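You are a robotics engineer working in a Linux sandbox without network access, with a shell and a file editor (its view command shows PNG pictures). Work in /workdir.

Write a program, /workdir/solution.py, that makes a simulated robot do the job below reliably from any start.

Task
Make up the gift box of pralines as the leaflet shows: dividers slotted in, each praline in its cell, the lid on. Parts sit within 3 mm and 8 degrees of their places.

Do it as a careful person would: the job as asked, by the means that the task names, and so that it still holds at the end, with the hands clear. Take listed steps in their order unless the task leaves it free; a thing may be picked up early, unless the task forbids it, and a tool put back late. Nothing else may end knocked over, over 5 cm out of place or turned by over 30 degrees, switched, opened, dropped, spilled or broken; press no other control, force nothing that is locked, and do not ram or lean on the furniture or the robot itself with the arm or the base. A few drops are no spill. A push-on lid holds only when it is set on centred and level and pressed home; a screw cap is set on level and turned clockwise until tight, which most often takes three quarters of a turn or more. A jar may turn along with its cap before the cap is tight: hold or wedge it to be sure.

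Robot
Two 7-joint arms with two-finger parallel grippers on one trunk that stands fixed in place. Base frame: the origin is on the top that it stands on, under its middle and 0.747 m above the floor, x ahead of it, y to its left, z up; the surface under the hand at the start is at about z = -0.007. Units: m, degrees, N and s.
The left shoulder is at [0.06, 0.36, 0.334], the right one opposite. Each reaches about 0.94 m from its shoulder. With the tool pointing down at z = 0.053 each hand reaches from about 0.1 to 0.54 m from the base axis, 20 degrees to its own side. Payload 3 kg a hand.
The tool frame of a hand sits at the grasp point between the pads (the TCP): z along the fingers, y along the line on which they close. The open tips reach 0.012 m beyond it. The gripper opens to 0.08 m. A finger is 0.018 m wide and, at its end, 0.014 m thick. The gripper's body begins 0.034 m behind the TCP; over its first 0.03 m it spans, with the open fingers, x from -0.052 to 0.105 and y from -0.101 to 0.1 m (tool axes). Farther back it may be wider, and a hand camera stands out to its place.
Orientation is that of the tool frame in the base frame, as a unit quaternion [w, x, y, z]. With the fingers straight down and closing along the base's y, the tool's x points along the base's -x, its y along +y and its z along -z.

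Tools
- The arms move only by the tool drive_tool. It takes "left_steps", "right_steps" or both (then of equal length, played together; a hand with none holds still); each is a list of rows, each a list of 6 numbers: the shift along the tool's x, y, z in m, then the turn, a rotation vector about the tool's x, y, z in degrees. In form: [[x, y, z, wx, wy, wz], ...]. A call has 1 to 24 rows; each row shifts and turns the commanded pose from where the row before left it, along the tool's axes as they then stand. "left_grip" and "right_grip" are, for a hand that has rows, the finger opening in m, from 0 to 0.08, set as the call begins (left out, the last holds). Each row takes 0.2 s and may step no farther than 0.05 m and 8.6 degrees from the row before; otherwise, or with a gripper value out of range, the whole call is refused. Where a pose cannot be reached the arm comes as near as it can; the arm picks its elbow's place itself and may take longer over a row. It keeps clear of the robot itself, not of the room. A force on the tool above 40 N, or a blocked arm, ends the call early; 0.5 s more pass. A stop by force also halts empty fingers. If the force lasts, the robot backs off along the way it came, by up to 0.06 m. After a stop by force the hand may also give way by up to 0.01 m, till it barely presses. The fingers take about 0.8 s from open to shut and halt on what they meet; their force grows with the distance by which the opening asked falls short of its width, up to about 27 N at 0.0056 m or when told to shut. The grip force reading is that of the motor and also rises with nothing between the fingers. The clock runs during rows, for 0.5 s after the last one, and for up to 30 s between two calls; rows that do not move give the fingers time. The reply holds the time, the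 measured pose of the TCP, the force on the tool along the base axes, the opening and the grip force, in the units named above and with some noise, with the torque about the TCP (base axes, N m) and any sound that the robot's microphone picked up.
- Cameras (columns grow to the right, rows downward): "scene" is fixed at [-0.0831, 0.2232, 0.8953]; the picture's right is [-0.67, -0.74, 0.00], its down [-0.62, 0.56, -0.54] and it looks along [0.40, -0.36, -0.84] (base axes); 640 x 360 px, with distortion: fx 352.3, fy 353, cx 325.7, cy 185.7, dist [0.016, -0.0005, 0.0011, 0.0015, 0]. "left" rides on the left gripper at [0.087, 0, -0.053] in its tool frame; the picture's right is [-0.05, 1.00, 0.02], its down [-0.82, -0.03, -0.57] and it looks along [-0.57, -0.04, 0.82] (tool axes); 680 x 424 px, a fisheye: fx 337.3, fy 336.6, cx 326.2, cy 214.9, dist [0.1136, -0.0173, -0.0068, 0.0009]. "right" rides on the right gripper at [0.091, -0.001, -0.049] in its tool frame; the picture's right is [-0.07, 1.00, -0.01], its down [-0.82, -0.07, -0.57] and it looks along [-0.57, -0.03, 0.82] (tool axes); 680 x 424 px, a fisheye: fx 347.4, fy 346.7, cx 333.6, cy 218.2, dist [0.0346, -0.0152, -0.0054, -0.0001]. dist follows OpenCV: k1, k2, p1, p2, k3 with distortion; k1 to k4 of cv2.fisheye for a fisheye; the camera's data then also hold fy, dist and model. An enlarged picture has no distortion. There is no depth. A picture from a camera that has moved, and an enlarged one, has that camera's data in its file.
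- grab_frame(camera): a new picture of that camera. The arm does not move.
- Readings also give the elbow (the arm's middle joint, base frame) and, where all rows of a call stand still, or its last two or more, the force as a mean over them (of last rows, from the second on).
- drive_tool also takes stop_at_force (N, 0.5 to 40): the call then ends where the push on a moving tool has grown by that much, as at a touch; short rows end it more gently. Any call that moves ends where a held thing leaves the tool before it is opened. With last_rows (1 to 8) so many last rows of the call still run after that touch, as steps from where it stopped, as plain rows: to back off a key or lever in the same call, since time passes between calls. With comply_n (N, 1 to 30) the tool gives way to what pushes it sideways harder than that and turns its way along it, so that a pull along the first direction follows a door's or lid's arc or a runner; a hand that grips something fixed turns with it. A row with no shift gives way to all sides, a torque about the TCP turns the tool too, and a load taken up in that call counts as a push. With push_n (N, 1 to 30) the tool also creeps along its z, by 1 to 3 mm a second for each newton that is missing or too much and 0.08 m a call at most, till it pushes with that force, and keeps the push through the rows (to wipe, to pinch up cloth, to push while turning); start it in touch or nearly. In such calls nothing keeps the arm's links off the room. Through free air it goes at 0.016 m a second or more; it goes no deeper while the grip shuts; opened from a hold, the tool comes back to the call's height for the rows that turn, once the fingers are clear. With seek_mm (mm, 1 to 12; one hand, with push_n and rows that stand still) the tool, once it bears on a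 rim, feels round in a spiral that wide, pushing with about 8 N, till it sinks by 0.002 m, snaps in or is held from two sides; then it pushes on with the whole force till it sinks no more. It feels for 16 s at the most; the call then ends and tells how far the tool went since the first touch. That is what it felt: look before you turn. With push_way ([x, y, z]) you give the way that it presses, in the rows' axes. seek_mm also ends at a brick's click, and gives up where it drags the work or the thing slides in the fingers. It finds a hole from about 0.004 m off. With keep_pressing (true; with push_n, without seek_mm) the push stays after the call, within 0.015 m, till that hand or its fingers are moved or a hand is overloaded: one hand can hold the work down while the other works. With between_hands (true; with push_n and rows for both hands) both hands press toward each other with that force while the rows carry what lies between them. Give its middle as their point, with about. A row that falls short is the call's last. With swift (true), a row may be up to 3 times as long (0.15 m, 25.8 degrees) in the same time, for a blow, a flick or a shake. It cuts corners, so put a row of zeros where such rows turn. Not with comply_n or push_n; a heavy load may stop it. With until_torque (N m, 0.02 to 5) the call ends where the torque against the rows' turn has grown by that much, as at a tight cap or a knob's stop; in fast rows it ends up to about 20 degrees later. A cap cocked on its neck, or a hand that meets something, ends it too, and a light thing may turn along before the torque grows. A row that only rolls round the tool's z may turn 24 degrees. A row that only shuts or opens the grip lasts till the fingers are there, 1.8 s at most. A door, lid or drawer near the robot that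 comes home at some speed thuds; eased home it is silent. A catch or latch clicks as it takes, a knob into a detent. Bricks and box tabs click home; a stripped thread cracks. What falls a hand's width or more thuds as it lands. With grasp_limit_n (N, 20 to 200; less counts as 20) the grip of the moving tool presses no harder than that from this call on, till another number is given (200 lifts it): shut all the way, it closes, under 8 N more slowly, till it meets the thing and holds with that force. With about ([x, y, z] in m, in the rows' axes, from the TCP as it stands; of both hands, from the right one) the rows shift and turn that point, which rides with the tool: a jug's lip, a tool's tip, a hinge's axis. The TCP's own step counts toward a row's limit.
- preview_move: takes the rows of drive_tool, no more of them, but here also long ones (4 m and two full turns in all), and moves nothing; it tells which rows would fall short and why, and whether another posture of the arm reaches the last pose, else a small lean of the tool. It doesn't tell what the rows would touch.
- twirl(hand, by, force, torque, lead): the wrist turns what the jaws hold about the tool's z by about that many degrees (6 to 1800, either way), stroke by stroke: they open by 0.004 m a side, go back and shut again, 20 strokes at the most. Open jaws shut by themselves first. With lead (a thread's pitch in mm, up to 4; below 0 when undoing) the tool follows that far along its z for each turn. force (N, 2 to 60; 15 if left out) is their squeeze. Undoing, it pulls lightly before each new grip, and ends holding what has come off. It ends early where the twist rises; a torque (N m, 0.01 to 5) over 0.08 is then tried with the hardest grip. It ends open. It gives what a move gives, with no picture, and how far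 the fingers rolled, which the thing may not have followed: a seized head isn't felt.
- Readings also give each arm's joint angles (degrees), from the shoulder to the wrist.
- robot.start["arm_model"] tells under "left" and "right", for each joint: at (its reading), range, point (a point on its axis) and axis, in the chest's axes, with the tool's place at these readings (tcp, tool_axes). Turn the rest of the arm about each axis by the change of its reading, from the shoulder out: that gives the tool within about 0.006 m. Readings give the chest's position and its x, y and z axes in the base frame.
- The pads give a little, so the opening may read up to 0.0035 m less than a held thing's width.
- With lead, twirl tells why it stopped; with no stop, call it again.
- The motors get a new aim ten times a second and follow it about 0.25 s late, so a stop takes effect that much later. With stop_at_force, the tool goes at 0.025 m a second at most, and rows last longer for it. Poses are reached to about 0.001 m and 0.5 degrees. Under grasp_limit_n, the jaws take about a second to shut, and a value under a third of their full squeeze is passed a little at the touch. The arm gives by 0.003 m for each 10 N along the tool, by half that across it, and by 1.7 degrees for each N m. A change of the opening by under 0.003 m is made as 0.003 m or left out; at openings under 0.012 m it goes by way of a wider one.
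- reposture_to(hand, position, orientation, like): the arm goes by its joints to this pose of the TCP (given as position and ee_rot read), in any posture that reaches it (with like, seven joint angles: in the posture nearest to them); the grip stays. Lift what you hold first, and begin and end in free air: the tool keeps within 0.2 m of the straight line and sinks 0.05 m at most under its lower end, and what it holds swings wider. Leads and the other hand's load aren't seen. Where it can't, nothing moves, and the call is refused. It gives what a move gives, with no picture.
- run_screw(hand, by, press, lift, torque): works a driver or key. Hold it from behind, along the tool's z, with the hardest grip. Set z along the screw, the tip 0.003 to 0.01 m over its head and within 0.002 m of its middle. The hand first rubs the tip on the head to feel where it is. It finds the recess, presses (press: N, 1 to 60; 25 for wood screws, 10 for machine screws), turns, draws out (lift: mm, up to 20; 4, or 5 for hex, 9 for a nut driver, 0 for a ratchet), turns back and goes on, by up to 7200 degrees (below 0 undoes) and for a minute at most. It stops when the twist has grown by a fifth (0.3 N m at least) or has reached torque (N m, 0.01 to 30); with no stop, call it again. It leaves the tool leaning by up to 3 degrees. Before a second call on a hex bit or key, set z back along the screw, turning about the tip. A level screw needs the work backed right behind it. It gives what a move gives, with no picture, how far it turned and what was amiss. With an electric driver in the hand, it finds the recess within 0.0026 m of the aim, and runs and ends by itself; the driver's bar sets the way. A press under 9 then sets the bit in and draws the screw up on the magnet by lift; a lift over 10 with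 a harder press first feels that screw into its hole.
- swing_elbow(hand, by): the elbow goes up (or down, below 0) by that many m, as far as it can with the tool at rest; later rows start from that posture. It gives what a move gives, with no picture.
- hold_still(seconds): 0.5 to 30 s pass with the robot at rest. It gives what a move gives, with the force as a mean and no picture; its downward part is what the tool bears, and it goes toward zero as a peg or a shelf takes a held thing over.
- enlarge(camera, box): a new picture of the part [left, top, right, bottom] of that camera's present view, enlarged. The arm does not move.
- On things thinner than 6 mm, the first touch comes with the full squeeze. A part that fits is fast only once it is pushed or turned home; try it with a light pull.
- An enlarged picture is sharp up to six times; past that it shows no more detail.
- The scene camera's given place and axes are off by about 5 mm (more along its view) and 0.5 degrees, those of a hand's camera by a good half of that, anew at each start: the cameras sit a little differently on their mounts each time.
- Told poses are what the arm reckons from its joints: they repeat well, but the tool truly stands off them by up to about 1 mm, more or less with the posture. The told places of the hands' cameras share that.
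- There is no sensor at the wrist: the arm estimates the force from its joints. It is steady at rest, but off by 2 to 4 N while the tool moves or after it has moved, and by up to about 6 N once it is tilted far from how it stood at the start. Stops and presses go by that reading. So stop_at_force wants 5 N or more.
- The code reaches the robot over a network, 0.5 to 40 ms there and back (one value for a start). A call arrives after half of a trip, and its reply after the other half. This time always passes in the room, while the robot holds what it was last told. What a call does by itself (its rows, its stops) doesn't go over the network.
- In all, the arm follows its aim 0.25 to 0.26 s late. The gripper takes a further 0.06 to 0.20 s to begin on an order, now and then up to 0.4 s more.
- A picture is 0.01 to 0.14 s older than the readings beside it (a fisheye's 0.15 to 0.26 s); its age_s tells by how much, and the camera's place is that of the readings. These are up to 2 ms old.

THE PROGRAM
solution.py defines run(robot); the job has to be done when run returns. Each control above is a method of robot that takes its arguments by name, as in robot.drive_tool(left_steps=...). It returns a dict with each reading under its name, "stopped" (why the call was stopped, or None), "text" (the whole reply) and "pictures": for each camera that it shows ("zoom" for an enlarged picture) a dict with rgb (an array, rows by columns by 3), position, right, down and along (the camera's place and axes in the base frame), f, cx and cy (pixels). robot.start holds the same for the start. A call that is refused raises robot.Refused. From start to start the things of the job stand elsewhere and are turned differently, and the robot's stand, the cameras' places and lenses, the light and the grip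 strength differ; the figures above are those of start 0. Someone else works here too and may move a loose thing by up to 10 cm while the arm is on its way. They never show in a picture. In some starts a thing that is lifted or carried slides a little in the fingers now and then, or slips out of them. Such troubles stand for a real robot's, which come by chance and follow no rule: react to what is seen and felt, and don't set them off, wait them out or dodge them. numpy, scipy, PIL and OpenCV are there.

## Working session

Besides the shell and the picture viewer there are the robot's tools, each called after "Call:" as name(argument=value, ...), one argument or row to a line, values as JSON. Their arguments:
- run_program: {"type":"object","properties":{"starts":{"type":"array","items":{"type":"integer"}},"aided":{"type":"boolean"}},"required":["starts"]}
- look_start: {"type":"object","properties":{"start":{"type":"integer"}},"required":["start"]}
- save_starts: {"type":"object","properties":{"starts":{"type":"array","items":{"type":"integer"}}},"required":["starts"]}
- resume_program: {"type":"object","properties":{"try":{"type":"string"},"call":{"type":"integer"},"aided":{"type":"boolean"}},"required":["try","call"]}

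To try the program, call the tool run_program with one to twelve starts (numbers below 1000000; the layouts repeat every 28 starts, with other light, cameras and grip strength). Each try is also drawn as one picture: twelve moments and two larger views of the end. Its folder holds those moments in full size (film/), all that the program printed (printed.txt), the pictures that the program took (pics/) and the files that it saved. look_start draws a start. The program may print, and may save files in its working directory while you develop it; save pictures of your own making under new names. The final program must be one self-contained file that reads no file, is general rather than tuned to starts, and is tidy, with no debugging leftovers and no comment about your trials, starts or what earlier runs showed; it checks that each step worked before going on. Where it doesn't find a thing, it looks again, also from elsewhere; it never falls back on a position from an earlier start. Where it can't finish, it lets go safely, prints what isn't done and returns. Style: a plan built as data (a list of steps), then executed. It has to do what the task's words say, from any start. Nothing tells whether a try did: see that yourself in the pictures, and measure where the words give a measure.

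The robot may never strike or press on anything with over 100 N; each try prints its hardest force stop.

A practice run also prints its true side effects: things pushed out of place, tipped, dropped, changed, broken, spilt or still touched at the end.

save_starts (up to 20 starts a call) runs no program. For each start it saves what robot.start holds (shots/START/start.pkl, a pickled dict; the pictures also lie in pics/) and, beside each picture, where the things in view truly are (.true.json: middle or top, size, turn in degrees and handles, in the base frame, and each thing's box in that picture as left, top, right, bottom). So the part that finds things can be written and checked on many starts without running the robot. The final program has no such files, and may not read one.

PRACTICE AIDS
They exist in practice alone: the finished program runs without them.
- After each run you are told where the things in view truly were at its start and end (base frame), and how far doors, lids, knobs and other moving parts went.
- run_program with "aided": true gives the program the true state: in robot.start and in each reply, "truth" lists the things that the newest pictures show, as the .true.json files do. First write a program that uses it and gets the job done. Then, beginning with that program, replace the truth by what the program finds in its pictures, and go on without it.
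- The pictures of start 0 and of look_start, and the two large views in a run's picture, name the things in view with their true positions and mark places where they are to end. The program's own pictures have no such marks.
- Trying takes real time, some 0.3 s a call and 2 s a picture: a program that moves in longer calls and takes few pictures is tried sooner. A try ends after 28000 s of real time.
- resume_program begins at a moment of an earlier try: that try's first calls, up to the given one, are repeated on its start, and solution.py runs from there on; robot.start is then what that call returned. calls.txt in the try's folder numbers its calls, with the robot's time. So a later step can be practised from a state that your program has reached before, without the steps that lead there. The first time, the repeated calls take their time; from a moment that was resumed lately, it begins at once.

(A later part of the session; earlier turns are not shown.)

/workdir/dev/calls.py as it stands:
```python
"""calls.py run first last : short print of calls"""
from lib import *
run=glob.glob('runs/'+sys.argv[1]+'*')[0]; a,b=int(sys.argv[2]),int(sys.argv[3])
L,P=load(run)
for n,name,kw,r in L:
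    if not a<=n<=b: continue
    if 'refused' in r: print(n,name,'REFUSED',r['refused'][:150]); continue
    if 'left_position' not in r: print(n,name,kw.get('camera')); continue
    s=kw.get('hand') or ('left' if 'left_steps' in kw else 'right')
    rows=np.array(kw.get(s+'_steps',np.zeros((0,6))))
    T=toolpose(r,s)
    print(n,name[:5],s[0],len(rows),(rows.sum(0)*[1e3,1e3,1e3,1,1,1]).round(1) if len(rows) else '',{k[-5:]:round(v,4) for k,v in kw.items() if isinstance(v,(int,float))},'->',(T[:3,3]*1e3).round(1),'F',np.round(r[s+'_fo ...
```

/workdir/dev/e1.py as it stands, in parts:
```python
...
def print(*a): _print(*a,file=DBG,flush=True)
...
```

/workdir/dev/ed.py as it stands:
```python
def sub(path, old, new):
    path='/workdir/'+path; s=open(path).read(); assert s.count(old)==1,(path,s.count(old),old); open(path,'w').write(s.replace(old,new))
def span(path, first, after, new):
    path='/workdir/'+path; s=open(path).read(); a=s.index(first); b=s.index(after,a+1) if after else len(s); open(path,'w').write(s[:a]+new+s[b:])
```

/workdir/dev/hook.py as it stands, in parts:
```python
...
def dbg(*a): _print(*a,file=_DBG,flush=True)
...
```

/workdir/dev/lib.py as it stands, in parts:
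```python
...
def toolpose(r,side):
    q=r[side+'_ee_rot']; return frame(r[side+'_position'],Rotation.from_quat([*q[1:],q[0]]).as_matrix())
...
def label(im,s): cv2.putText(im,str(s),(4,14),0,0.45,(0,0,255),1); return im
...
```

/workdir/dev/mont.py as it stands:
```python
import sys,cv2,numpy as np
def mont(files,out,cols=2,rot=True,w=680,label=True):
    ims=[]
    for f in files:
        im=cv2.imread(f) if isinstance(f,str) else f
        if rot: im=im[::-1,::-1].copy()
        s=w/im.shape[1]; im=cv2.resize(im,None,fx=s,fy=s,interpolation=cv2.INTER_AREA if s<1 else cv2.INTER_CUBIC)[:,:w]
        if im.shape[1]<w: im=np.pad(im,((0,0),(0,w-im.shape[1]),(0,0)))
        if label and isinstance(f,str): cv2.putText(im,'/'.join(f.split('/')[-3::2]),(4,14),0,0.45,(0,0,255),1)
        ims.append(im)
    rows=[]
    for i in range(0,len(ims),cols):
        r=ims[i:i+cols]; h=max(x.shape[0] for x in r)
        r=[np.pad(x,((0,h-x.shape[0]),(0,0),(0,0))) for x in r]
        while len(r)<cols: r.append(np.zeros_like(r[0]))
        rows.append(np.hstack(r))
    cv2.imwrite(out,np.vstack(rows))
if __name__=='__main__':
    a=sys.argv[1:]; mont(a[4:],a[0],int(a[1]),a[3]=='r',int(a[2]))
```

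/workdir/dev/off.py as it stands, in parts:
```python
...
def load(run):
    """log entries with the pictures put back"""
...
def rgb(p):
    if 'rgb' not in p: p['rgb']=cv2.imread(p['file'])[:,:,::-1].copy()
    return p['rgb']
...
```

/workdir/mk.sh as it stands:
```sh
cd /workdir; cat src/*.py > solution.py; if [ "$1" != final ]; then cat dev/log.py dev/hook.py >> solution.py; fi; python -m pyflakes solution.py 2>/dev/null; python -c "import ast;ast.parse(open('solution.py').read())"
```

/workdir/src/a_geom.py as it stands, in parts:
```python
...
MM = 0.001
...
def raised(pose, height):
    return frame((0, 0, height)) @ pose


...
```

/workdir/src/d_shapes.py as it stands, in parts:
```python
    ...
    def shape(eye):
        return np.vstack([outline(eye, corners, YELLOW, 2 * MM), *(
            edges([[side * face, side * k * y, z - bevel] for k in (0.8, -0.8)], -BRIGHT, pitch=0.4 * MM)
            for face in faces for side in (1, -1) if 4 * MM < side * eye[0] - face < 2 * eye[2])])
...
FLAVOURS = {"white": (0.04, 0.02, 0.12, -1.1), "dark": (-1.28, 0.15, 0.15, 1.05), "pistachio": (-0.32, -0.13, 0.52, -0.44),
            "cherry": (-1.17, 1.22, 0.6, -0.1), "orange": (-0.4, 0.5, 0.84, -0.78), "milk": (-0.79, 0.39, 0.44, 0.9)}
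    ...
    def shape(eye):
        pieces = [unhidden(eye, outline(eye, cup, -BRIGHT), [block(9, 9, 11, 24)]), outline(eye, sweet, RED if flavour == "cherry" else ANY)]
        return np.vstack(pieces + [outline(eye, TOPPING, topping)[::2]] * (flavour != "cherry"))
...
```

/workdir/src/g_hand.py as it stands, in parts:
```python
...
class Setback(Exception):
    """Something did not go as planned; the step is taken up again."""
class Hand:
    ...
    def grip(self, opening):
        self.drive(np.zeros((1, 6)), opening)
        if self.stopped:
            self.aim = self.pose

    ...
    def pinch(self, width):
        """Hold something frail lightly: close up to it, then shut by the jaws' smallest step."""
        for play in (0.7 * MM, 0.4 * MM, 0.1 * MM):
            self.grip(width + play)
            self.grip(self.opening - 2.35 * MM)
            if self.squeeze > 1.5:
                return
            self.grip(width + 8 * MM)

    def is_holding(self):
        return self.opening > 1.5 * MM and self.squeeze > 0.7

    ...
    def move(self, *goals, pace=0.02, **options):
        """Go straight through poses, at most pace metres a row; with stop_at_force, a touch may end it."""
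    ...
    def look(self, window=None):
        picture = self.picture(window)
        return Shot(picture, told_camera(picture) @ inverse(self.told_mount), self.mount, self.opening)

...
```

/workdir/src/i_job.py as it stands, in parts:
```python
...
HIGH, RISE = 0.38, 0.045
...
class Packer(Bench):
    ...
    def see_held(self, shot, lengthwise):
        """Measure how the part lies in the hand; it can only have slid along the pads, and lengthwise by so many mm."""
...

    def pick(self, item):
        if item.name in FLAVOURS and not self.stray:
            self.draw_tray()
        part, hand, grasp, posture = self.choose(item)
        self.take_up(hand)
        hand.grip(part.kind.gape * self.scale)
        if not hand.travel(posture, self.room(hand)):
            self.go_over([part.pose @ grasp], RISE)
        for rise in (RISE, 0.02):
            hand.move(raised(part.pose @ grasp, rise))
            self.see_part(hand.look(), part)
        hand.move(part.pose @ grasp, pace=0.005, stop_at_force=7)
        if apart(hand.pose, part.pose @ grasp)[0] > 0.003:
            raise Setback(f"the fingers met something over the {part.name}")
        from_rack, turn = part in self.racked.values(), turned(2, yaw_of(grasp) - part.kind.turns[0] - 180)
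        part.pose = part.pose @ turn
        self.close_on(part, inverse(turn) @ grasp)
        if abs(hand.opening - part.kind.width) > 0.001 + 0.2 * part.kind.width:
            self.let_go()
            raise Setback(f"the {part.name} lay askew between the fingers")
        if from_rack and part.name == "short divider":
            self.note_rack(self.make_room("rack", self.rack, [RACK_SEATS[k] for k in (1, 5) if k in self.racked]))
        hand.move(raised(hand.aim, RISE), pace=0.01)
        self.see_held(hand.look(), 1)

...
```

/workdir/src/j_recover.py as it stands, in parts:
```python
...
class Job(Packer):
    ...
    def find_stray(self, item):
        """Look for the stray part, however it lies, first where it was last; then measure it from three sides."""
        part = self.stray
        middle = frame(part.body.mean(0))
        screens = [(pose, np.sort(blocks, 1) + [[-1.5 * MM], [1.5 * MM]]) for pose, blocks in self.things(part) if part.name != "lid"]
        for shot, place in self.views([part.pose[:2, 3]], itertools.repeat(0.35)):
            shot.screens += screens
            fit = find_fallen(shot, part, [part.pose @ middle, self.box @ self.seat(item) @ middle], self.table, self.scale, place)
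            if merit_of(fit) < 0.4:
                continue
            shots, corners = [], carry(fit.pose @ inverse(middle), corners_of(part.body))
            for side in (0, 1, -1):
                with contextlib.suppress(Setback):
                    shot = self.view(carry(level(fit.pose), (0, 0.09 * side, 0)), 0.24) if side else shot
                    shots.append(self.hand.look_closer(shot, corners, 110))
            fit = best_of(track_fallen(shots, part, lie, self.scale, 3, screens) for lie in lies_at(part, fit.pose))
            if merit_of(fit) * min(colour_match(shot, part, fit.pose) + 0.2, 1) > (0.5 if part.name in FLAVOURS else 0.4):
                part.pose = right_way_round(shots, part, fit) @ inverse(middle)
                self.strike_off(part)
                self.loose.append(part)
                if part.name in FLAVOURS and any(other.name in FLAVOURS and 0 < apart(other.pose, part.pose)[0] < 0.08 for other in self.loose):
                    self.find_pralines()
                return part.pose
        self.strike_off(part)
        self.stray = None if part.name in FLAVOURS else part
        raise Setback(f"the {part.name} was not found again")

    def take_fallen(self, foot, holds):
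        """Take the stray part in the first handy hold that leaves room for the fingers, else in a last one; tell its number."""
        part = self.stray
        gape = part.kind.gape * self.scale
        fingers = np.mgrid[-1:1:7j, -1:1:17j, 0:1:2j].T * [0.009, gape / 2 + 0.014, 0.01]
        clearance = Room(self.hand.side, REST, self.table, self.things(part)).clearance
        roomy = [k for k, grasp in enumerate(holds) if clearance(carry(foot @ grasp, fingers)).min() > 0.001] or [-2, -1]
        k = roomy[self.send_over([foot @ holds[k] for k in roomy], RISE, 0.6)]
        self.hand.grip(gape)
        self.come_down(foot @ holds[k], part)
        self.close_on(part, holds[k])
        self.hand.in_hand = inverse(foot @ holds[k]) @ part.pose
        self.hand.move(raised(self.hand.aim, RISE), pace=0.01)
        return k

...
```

Call:
resume_program(
  try="033_start32",
  call=216,
  aided=true,
)

```text
start 32: the program ran to its end; ended at 3255 s after 2570 calls; force stops 0; side effects: pb praline4 broken; pb praline7 broken; picture: runs/041_start32/film.png
truly, at the start (base frame, m): long praline box middle [0.279, 0.125, 0.008], turned -122.0 degrees; long gold divider middle [0.309, 0.434, 0.014], turned -87.0 degrees; short gold divider middle [0.231, 0.51, 0.014], turned -87.0 degrees; short gold divider middle [0.233, 0.47, 0.014], turned -87.0 degrees; short gold divider middle [0.235, 0.43, 0.014], turned -87.0 degrees; short gold divider middle [0.237, 0.391, 0.014], turned -87.0 degrees; short gold divider middle [0.239, 0.351, 0.014], turned -87.0 degrees; dark praline middle [0.311, -0.113, 0.017], turned -60.0 degrees; white praline middle [0.149, -0.143, 0.017], turned -121.0 degrees; cherry praline middle [0.219, -0.154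, 0.017], turned 119.0 degrees; pistachio praline middle [0.282, -0.228, 0.017], turned 172.0 degrees; milk praline middle [0.185, -0.25, 0.017], turned -67.0 degrees; orange praline middle [0.272, -0.173, 0.017], turned 15.0 degrees; dark praline middle [0.195, -0.192, 0.017], turned 65.0 degrees; white praline middle [0.138, -0.26, 0.017], turned -72.0 degrees; cherry praline middle [0.237, -0.298, 0.017], turned 141.0 degrees
truly, at the end (base frame, m): long praline box middle [0.269, 0.129, 0.008], turned -124.0 degrees; long gold divider middle [0.268, 0.129, 0.01], turned 56.0 degrees; short gold divider middle [0.223, 0.06, 0.01], turned -124.0 degrees; short gold divider middle [0.315, 0.198, 0.01], turned -123.0 degrees; short gold divider middle [0.246, 0.094, 0.01], turned -124.0 degrees; short gold divider middle [0.292, 0.164, 0.01], turned -124.0 degrees; short gold divider middle [0.269, 0.129, 0.01], turned -124.0 degrees; dark praline middle [0.309, 0.227, 0.017], turned -60.0 degrees; white praline middle [0.287, 0.192, 0.017], turned 84.0 degrees; cherry praline middle [0.263, 0.158, 0.017], turned 66.0 degrees; pistachio praline middle [0.298, 0.135, 0.017], turned -180.0 degrees; milk praline middle [0.399, 0.148, 0.013], turned -50.0 degrees; orange praline middle [0.344, 0.205, 0.017], turned 130.0 degrees; dark praline middle [0.228, 0.031, 0.017], turned 44.0 degrees; white praline middle [0.143, -0.241, 0.015], turned 60.0 degrees; cherry praline middle [0.275, 0.1, 0.017], turned 112.0 degrees
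```

```bash
cd /workdir; python dev/ev.py 041 | cut -c1-700 | head -c 6000
```

```text
 find_box find_ps pick find_ps
72 SLIP white [184,-50,86] <87 0.66 [189,-102,18] t78|[0,0,0] t78> <87 0.39 [187,-103,18] t85|[2,1,0] t78> find_ps right_p set_down <126 0.77 [336,14,14] t78|[0,-2,0] t78> <126 0.51 [335,15,14] t79|[1,-3,0] t78> right_p set_down <156 0.83 [340,21,14] t0|[0,0,-1] t0> <156 0.45 [340,20,12] t52|[0,1,1] t0> pick pick
206 SLIP white [206,-165,90] <241 0.46 [340,21,14] t73|no truth> <241 0.37 [61,-279,9] t78|no truth> <241 0.34 [61,-283,10] t73|no truth> <261 0.40 [487,80,15] t85|no truth> <261 0.34 [488,79,14] t75|no truth> <274 0.43 [291,195,26] t1|[-3,-2,-9] t0> <274 0.38 [293,196,32] t69|[-5,-3,-15] t0> <297 0.31 [288,197,26] t73|[0,-4,-9] t0> <297 0.35 [130,-469,27] t88|no truth> <319 0.37 [130,-474,19] t80|no truth> <319 0.32 [633,-626,23] t87|no truth> <319 0.25 [618,-625,22] t77|no truth> <333 0.27 [175,382,28] t83|no truth> <333 0.37 [175,383,23] t89|no truth> <343 0.29 [138,-482,18] t87|no truth> <343 0.36 [152,-467,14] t84|no truth> !347 find_stray: the white was not found again find_ps <390 0.3
1304 SLIP dark [304,233,82] <1319 0.25 [286,103,23] t77|no truth> <1319 0.28 [272,96,22] t80|no truth> <1332 0.64 [446,87,14] t0|[1,0,-1] t0> <1332 0.44 [446,86,13] t53|[0,1,0] t0> pick pick
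1376 SLIP dark [226,-123,84] <1393 0.68 [215,-178,17] t0|[0,-1,0] t0> <1393 0.47 [214,-179,17] t53|[2,0,0] t0> find_ps pick pick
1447 SLIP pistachio [242,126,78] <1462 0.70 [251,82,30] t2|no truth> <1462 0.32 [252,76,13] t81|no truth> <1462 0.37 [250,78,23] t83|no truth> pick pick !1506 place: stopped (right hand): the held thing left the set_down !1509 set_down: stopped (right hand): the held thing left  pick
1542 SLIP cherry [261,157,86] <1557 0.51 [220,82,20] t10|[0,0,-2] t99> <1557 0.76 [219,82,18] t79|[1,0,-1] t99> right_p set_down <1583 0.47 [344,25,14] t7|[-1,0,-1] t99> <1583 0.72 [344,25,13] t79|[-1,0,0] t99> right_p set_down <1609 0.68 [362,40,12] t5|[0,0,1] t0> <1609 0.51 [363,40,12] t53|[-1,0,0] t0> pick !1620 pick: stopped in row 6 (right hand): the held thing  set_down <1640 0.65 [340,21,12] t2|[0,1,1] t0> <1640 0.42 [340,20,11] t60|[0,2,2] t0> <1640 0.48 [340,22,14] t56|[-1,0,-1] t0> pick pick
1687 SLIP cherry [280,90,90] <1705 0.69 [303,37,12] t6|[0,-1,1] t0> <1705 0.48 [304,37,13] t55|[-1,-1,0] t0> pick !1718 pick: the fingers met something over the cherry <1734 0.65 [303,36,12] t4|[0,0,1] t0> <1734 0.46 [304,36,12] t53|[-1,0,1] t0> pick pick
1773 SLIP orange [185,72,83] <1799 0.47 [106,-50,16] t1|no truth> <1799 0.77 [106,-49,14] t79|no truth> right_p !1799 take_fallen: no hand gets over the place !1799 right_praline: no hand gets over the place <1815 0.49 [105,-51,16] t70|no truth> <1815 0.79 [105,-49,14] t79|no truth> <1815 0.44 [103,-50,16] t88|no truth> right_p !1815 take_fallen: no hand gets over the place !1815 right_praline: no hand gets over the place <1830 0.74 [105,-49,14] t79|no truth> <1830 0.44 [105,-49,15] t70|no truth> right_p !1830 take_fallen: no hand gets over the place !1830 right_praline: no hand gets over the place <1845 0.82 [105,-49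,14] t79|no truth> <1845 0.82 [105,-49,14] t79|no truth> right_p !1845 take
1910 SLIP orange [360,226,91] <1926 0.76 [384,154,13] t1|[0,1,0] t0> <1926 0.41 [384,153,16] t85|[0,2,-3] t0> pick pick
1979 SLIP milk [217,92,79] <1994 0.47 [384,154,10] t55|no truth> <1994 0.59 [201,55,18] t80|no truth> right_p set_down <2025 0.47 [350,-5,13] t5|no truth> <2025 0.70 [348,-6,14] t80|no truth> <2025 0.44 [350,-7,11] t83|no truth> right_p set_down <2053 0.79 [344,-7,14] t1|no truth> <2053 0.45 [343,-7,11] t86|no truth> pick pick
2101 SLIP milk [319,169,94] <2119 0.41 [401,145,15] t13|[0,-1,-2] t99> <2119 0.65 [402,145,14] t80|[-1,-1,-2] t99> right_p set_down <2146 0.39 [404,144,11] t81|[-1,1,2] t99> <2146 0.35 [404,145,16] t89|[-1,0,-3] t99> <2158 0.49 [402,148,16] t79|[1,-3,-3] t99> <2158 0.36 [406,147,11] t72|[-3,-2,2] t99> <2158 0.47 [402,148,14] t78|[2,-3,-1] t99> <2171 0.33 [320,325,14] t9|no truth> <2171 0.33 [317,324,5] t81|no truth> <2188 0.54 [153,-254,22] t21|no truth> <2188 0.51 [147,-255,20] t61|no truth> <2206 0.46 [152,-256,17] t80|no truth> <2206 0.42 [316,313,10] t89|no truth> <2224 0.37 [320,324,7] t86|no truth> <2224 0.26 [616,-530,18] t82|no truth> <2224 0.28 [621,-533,12] t89|no truth> <2238 0.38
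```

```bash
cd /workdir; cat dev/ov.py | head -c 1200; echo; awk '{match($0,/#[0-9]+/); n=substr($0,RSTART+1,RLENGTH-1)+0; if((n>=206&&n<=241)||(n>=2119&&n<=2146)) print}' runs/041_start32/dbg.txt | grep -v "find_stray p" | cut -c1-150 | head -c 1500; ls runs/041_start32/pics | grep png | awk -F_ '$1>=206&&$1<=245 || $1>=2119&&$1<=2160' | tr '\n' ' '; head -c 600 runs/041_start32/printed.txt
```

```text
"""ov.py run cols width x0 y0 x1 y1 calls... : crops with the logged fits drawn -> v/a.png"""
from lib import *
def fits_of(run):
    F=[]
    with open(run+'/fits.pkl','rb') as f:
        while True:
            try: F.append(pickle.load(f))
            except EOFError: return F
def shot_of(B,e): p=B[max(k for k in B if k<=e[0])]; rgb(p); return Shot(p,e[7],inverse(e[7])@e[6],e[8])
def opened(name):
    run=glob.glob('runs/'+name+('*' if len(name)<4 else ''))[0]; L,P=load(run); return L,{p['n']:p for p in P.values()},fits_of(run)
def sheet(ims,cols):
    while len(ims)%cols: ims.append(ims[0]*0)
    cv2.imwrite('v/a.png',np.vstack([np.hstack(ims[i:i+cols]) for i in range(0,len(ims),cols)]))
def cut(s,fits,w,x0,y0,x1,y1,text=''):
    k=w/(x1-x0); im=overlay(s,fits,k,False)[int(y0*k):int(y0*k)+int((y1-y0)*k),int(x0*k):int(x0*k)+w]
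    return label(im[::-1,::-1].copy(),text)
if __name__=='__main__':
    L,B,F=opened(sys.argv[1]); cols,w,x0,y0,x1,y1=map(int,sys.argv[2:8])
    sheet([cut(shot_of(B,[e for e in F if e[0]==n][0]),[e[9] for e in F if e[0]==n],w,x0,y0,x1,y1,n) for n in [min((e[0] for e in F),key=lambda k:abs(k-int(a))) for a in sys.argv[8:]]],cols)
def around(s,fits,p,half,
!! #206 forced slip white [ 0.2062 -0.1652  0.0899] speed 0.11 None
PRINT #206 Setback with the white: forced.
#207 recover white cpu 53
#210 find_stray white cpu 53
#2120 right_praline  cpu 544
#2120 take_fallen  cpu 544
#2128 set_down  cpu 545
#2134 find_stray milk cpu 545
2121_left.png 2122_zoom.png 2128_left.png 2129_zoom.png 2132_left.png 2133_zoom.png 2137_left.png 2138_zoom.png 2144_left.png 2145_zoom.png 2148_left.png 2149_zoom.png 2152_left.png 2153_zoom.png 2159_left.png 2160_zoom.png 
```

```bash
cd /workdir; cat > dev/pp.py <<'E'
"""pp.py run cols width a b [a b ..]: plain pictures with call numbers in ranges -> v/a.png"""
from lib import *
run=glob.glob('runs/'+sys.argv[1]+'*')[0]; L,P=load(run); cols,w=map(int,sys.argv[2:4]); r=list(map(int,sys.argv[4:])); ims=[]
for p in sorted(P.values(),key=lambda p:p['n']):
    if any(a<=p['n']<=b for a,b in zip(r[::2],r[1::2])):
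        im=rgb(p); im=p['rgb'][...,::-1]; k=min(w/im.shape[1],w*.63/im.shape[0]); im=cv2.resize(im,None,fx=k,fy=k,interpolation=cv2.INTER_AREA); o=np.zeros((int(w*.63)+1,w+1,3),np.uint8); o[:im.shape[0],:im.shape[1]]=im; ims.append(label(o,p['n']))
while len(ims)%cols: ims.append(ims[0]*0)
cv2.imwrite('v/a.png',np.vstack([np.hstack(ims[i:i+cols]) for i in range(0,len(ims),cols)])); print(len(ims))
E
python dev/pp.py 041 3 420 210 226 2134 2146; python dev/calls.py 041_start32 2119 2136 | cut -c1-170 | head -c 2500
```

```text
9
2119 enlarge left
2120 repos l 0  {} -> [398.2 120.   83.4] F [ 2. -0.  1.] o 0.0799  
2121 repos l 0  {} -> [384.9 129.9  75.7] F [2. 1. 0.] o 0.0799  
2122 drive l 1 [0. 0. 0. 0. 0. 0.] {'_grip': 0.0348} -> [384.9 129.9  75.6] F [2. 1. 0.] o 0.0353  
2123 drive l 3 [-7.  -6.3 31.  -0.1 -0.1 -0.2] {} -> [391.8 140.2  45.6] F [1. 1. 1.] o 0.0353  
2124 drive l 8 [-13.6   0.   21.    0.    0.    0. ] {'force': 6} -> [392.6 140.7  20.7] F [1. 1. 1.] o 0.0353  
2125 drive l 1 [0. 0. 0. 0. 0. 0.] {'_grip': 0.0266} -> [392.6 140.7  20.6] F [1. 1. 1.] o 0.0266  
2126 drive l 1 [0. 0. 0. 0. 0. 0.] {'_grip': 0.0242} -> [392.6 140.7  20.6] F [1. 1. 1.] o 0.0202 stopped in row 1 (left hand): the held thing left the tool;  
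2127 drive l 6 [ 24.6  -0.  -37.7   0.    0.    0. ] {} -> [392.5 141.   65.1] F [ 0.  0. -1.] o 0.0245  
2128 repos l 0  {} -> [348.7  77.7  68.9] F [0. 2. 0.] o 0.0245  
2129 repos l 0  {} -> [339.9  15.3  88.1] F [-0.  2. -0.] o 0.0245  
2130 drive l 3 [18.1 -2.1 25.2 -0.1 -0.1 -0.1] {} -> [341.2  22.1  58.1] F [-0. -0.  3.] o 0.0245  
2131 drive l 8 [10.2  0.  22.8  0.   0.   0. ] {'force': 6} -> [341.   22.3  32.6] F [-0. -0.  2.] o 0.0245  
2132 drive l 1 [0. 0. 0. 0. 0. 0.] {'_grip': 0.0345} -> [341.   22.3  32.6] F [-0. -0.  2.] o 0.0346  
2133 drive l 6 [-18.3   0.  -41.1   0.    0.    0. ] {} -> [341.3  22.5  77.2] F [ 0.  0. -1.] o 0.0346  
2134 repos l 0  {} -> [404.5   9.8 158.1] F [-0.  1. -1.] o 0.0346  
2135 repos l 0  {} -> [349.5   9.9 262.9] F [ 2. -0. -1.] o 0.0346  
2136 drive l 1 [0. 0. 0. 0. 0. 0.] {'_grip': 0.08} -> [349.6   9.9 262.6] F [ 1.  0. -0.] o 0.0799  
```

View /workdir/v/a.png

```text
The path /workdir/v/a.png does not exist. Please provide a valid path.
```

```bash
cd /workdir; python dev/pp.py 041 3 420 210 226 2134 2146
```

```text
9
```

View /workdir/v/a.png

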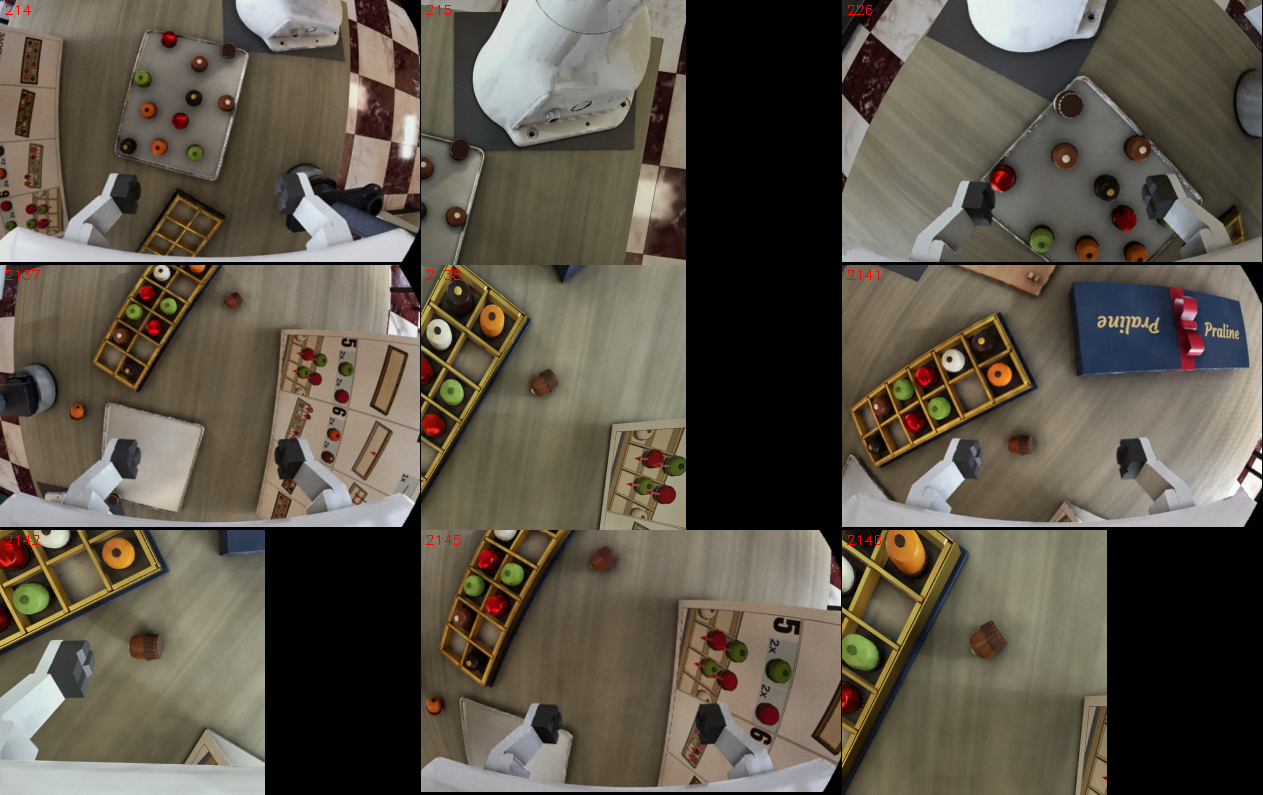

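```bash
cd /workdir; cat > dev/t_pin.py <<'E'
from lib import *
import re
for run in sorted(glob.glob('runs/04[01]*')):
    L,P=load(run)
    for l in open(run+'/dbg.txt'):
        m=re.match(r'#(\d+) take_fallen',l)
        if not m: continue
        n=int(m[1]); s=''; seen=0
        for k in range(n,min(n+22,len(L))):
            _,name,kw,r=L[k]
            if name=='grab_frame': break
            if 'stop_at_force' in kw:
                if seen: break
                seen=1; side='left' if 'left_steps' in kw else 'right'; T=toolpose(r,side); s+='lean %d z %.1f %s'%(np.degrees(np.arcsin(T[2,0])),T[2,3]*1e3,'STOP' if r['stopped'] else '')
            elif seen and side+'_grip' in kw and kw[side+'_grip']<.03: s+=' | %.1f>%.1f %.1fN%s'%(kw[side+'_grip']*1e3,r[side+'_opening']*1e3,r[side+'_finger_force'],'!' if r['stopped'] else '')
        if s: print(run[5:],n,s)
E
python dev/t_pin.py | head -c 2500; sed -n '/^def praline_shape/,/^def lid_shape/p' src/d_shapes.py | head -c 2500; grep -n "SWEET =" -A2 src/d_shapes.py
```

```text
041_start32 127 lean -19 z 22.8  | 26.6>26.6 0.1N | 24.2>24.5 2.0N!
041_start32 1558 lean 0 z 29.9  | 26.6>26.6 0.1N | 24.2>24.5 1.7N!
041_start32 1584 lean 0 z 16.8  | 26.6>26.6 1.0N | 24.2>23.8 4.1N
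041_start32 1995 lean 0 z 30.5  | 26.6>26.3 0.1N | 23.9>24.1 2.9N!
041_start32 2026 lean 33 z 23.3  | 26.6>26.3 0.1N | 23.9>24.1 3.2N
041_start32 2120 lean 33 z 20.7  | 26.6>26.6 1.9N | 24.2>20.2 20.2N!
041_start32 2363 lean -9 z 19.5  | 26.6>25.9 0.0N | 23.5>23.0 0.1N | 26.3>25.9 0.0N | 23.5>23.0 0.0N | 26.0>26.3 0.1N | 23.9>23.0 0.1N
041_start32 2406 lean -9 z 19.9  | 26.6>26.6 0.0N | 24.2>23.4 0.1N | 26.3>26.6 0.0N | 24.2>23.4 0.1N | 26.0>25.6 0.0N | 23.2>22.3 0.1N
041_start32 2448 lean -9 z 18.6  | 26.6>26.3 0.1N | 23.9>23.4 0.0N | 26.3>26.3 0.1N | 23.9>23.4 0.0N | 26.0>26.3 0.0N | 23.9>23.4 0.2N
041_start32 2479 lean -10 z 19.2  | 26.6>27.0 0.1N | 24.6>24.1 0.0N | 26.3>25.9 0.1N | 23.5>23.0 0.1N | 26.0>25.9 0.0N | 23.5>23.0 0.0N
041_start32 2508 lean -9 z 19.2  | 26.6>27.0 0.2N | 24.6>24.1 0.1N | 26.3>25.9 0.0N | 23.5>23.0 0.1N | 26.0>25.9 0.0N | 23.5>23.0 0.0N
def praline_shape(flavour=None):
    """The dark cup, the sweet and its topping; a light sweet also shows at the foot of the cup, a dark one looks slimmer."""
    light, topping = (0, ANY) if flavour is None else (FLAVOURS[flavour][0] > -1, np.sign(FLAVOURS[flavour][3]) * BRIGHT)
    cup, sweet = (points * (1 if light else [0.985, 0.985, 1]) for points in (rings((12.4, 2.65 if light else 0.8), (13.7, 10.4)), SWEET))

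    def shape(eye):
        pieces = [unhidden(eye, outline(eye, cup, -BRIGHT), [block(9, 9, 11, 24)]), outline(eye, sweet, RED if flavour == "cherry" else ANY)]
        return np.vstack(pieces + [outline(eye, TOPPING, topping)[::2]] * (flavour != "cherry"))
    return shape


def tumbled_shape(flavour):
    """A praline that lies anyhow, on any ground: its outlines, and the cup's rim where it crosses the sweet."""
    cup = rings((12.4, 0.8), (13.5, 10.4))
    rim = edges(rings((13.3, 10.4)), {"cherry": RED, "dark": -BRIGHT}.get(flavour, BRIGHT), True)

    def shape(eye):
        pieces = [unhidden(eye, outline(eye, cup, ANY), [block(11, 11, 11, 24)]),
                  unhidden(eye, outline(eye, SWEET, ANY), [block(13, 13, 0, 11)]),
                  rim[dot(unit(rim[:, :2]), unit(eye - rim[:, :3])[:, :2]) > 0.25]]
        return np.vstack(pieces + [outline(eye, TOPPING, ANY)[::2]] * bool(flavour != "cherry" and unit(eye)[2] > 0.7))
    return shape


def leaflet_shape(eye):
    drawings = [(-145, 180, -11), (-48, 180, -11), (48, 177, -11), (145, 178, -11), (-48, 54, -11), (48, 65, -11), (145, 60, 0)]
    return np.vstack([edges(carry(LEAFLET_FACE @ flat(0, 143.5 * MM, 0), rectangle(200, 143.5, 0) * MM), BRIGHT - YELLOW, True, 15 * MM),
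                      *(edges(carry(LEAFLET_FACE @ flat(x * MM, y * MM, 0, yaw), rectangle(42, 17, 0) * MM), -BRIGHT, True, 12 * MM)
                        for x, y, yaw in drawings)])


def pads_shape(opening):
    lines = [([[8.85, 9.6, -5.67], [8.85, 9.6, 9.54], [8.85, 1, 9.54]], -BRIGHT),
             ([[8.85, 13.1, 9.54], [8.85, 10.1, 9.54]], BRIGHT),
             ([[8.85, 1, -5.67], [8.85, 7.5, -5.67]], ANY),
             ([[-8.85, 1, -5.67], [-8.85, 7.5, -5.67]], ANY),
             ([[-8.85, 8.74, -5.67], [8.85, 8.74, -5.67]], -BRIGHT)]
    pad = np.vstack([edges(np.array(line) * MM + [0, opening / 2, 0], tone, pitch=0.7 * MM) for line, tone in lines])
    return lambda eye: np.vstack([pad, pad * [1, -1, 1, -1, 1, -1, 1, 1, 1]])


93:SWEET = rings((12.43, 10.3), (12.43, 20.2), (11.2, 22.4), (7.9, 24.3), (3.2, 25.5))
94-TOPPING = rings((2.75, 24.6), (3.6, 25.8), (2.75, 27), (0.6, 27.6))
95-
```

```bash
cd /workdir/dev; python - <<'E'
from ed import *
span('src/g_hand.py','        """Hold something frail lightly','    def is_holding','''        """Hold something frail lightly: close to just short of it, then shut by the jaws' smallest step."""
        for play in (0.7 * MM, 1.7 * MM, 0.4 * MM, 0.1 * MM):
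            self.grip(width + play)
            if self.squeeze < 0.7:
                self.grip(self.opening - 2.35 * MM)
                if self.squeeze > 1.5:
                    return
            self.grip(width + 8 * MM)

''')
sub('src/i_job.py','''    def pick(self, item):
''','''    def lift(self):
        self.hand.move(raised(self.hand.aim, RISE), pace=0.01)
        if not self.hand.is_holding():
            raise Setback(f"the {self.hand.held.name} did not come up with the hand")

    def pick(self, item):
''')
sub('src/i_job.py','''        hand.move(raised(hand.aim, RISE), pace=0.01)
        self.see_held(hand.look(), 1)''','''        self.lift()
        self.see_held(hand.look(), 1)''')
sub('src/j_recover.py','''        self.hand.move(raised(self.hand.aim, RISE), pace=0.01)
        return k''','''        self.lift()
        return k''')
sub('src/j_recover.py','(0.5 if part.name in FLAVOURS else 0.4)','(0.47 if part.name in FLAVOURS else 0.4)')
E
cd /workdir
sh mk.sh; N=8 python dev/fake.py 3 1 | head -c 600
```

```text
 3 rr22rr22r22r50r-10r22 | {'rack'} balked 0 calls 211 cpu 23
 1 ll12ll22l12l22ll32 |  balked 0 calls 230 cpu 20
```

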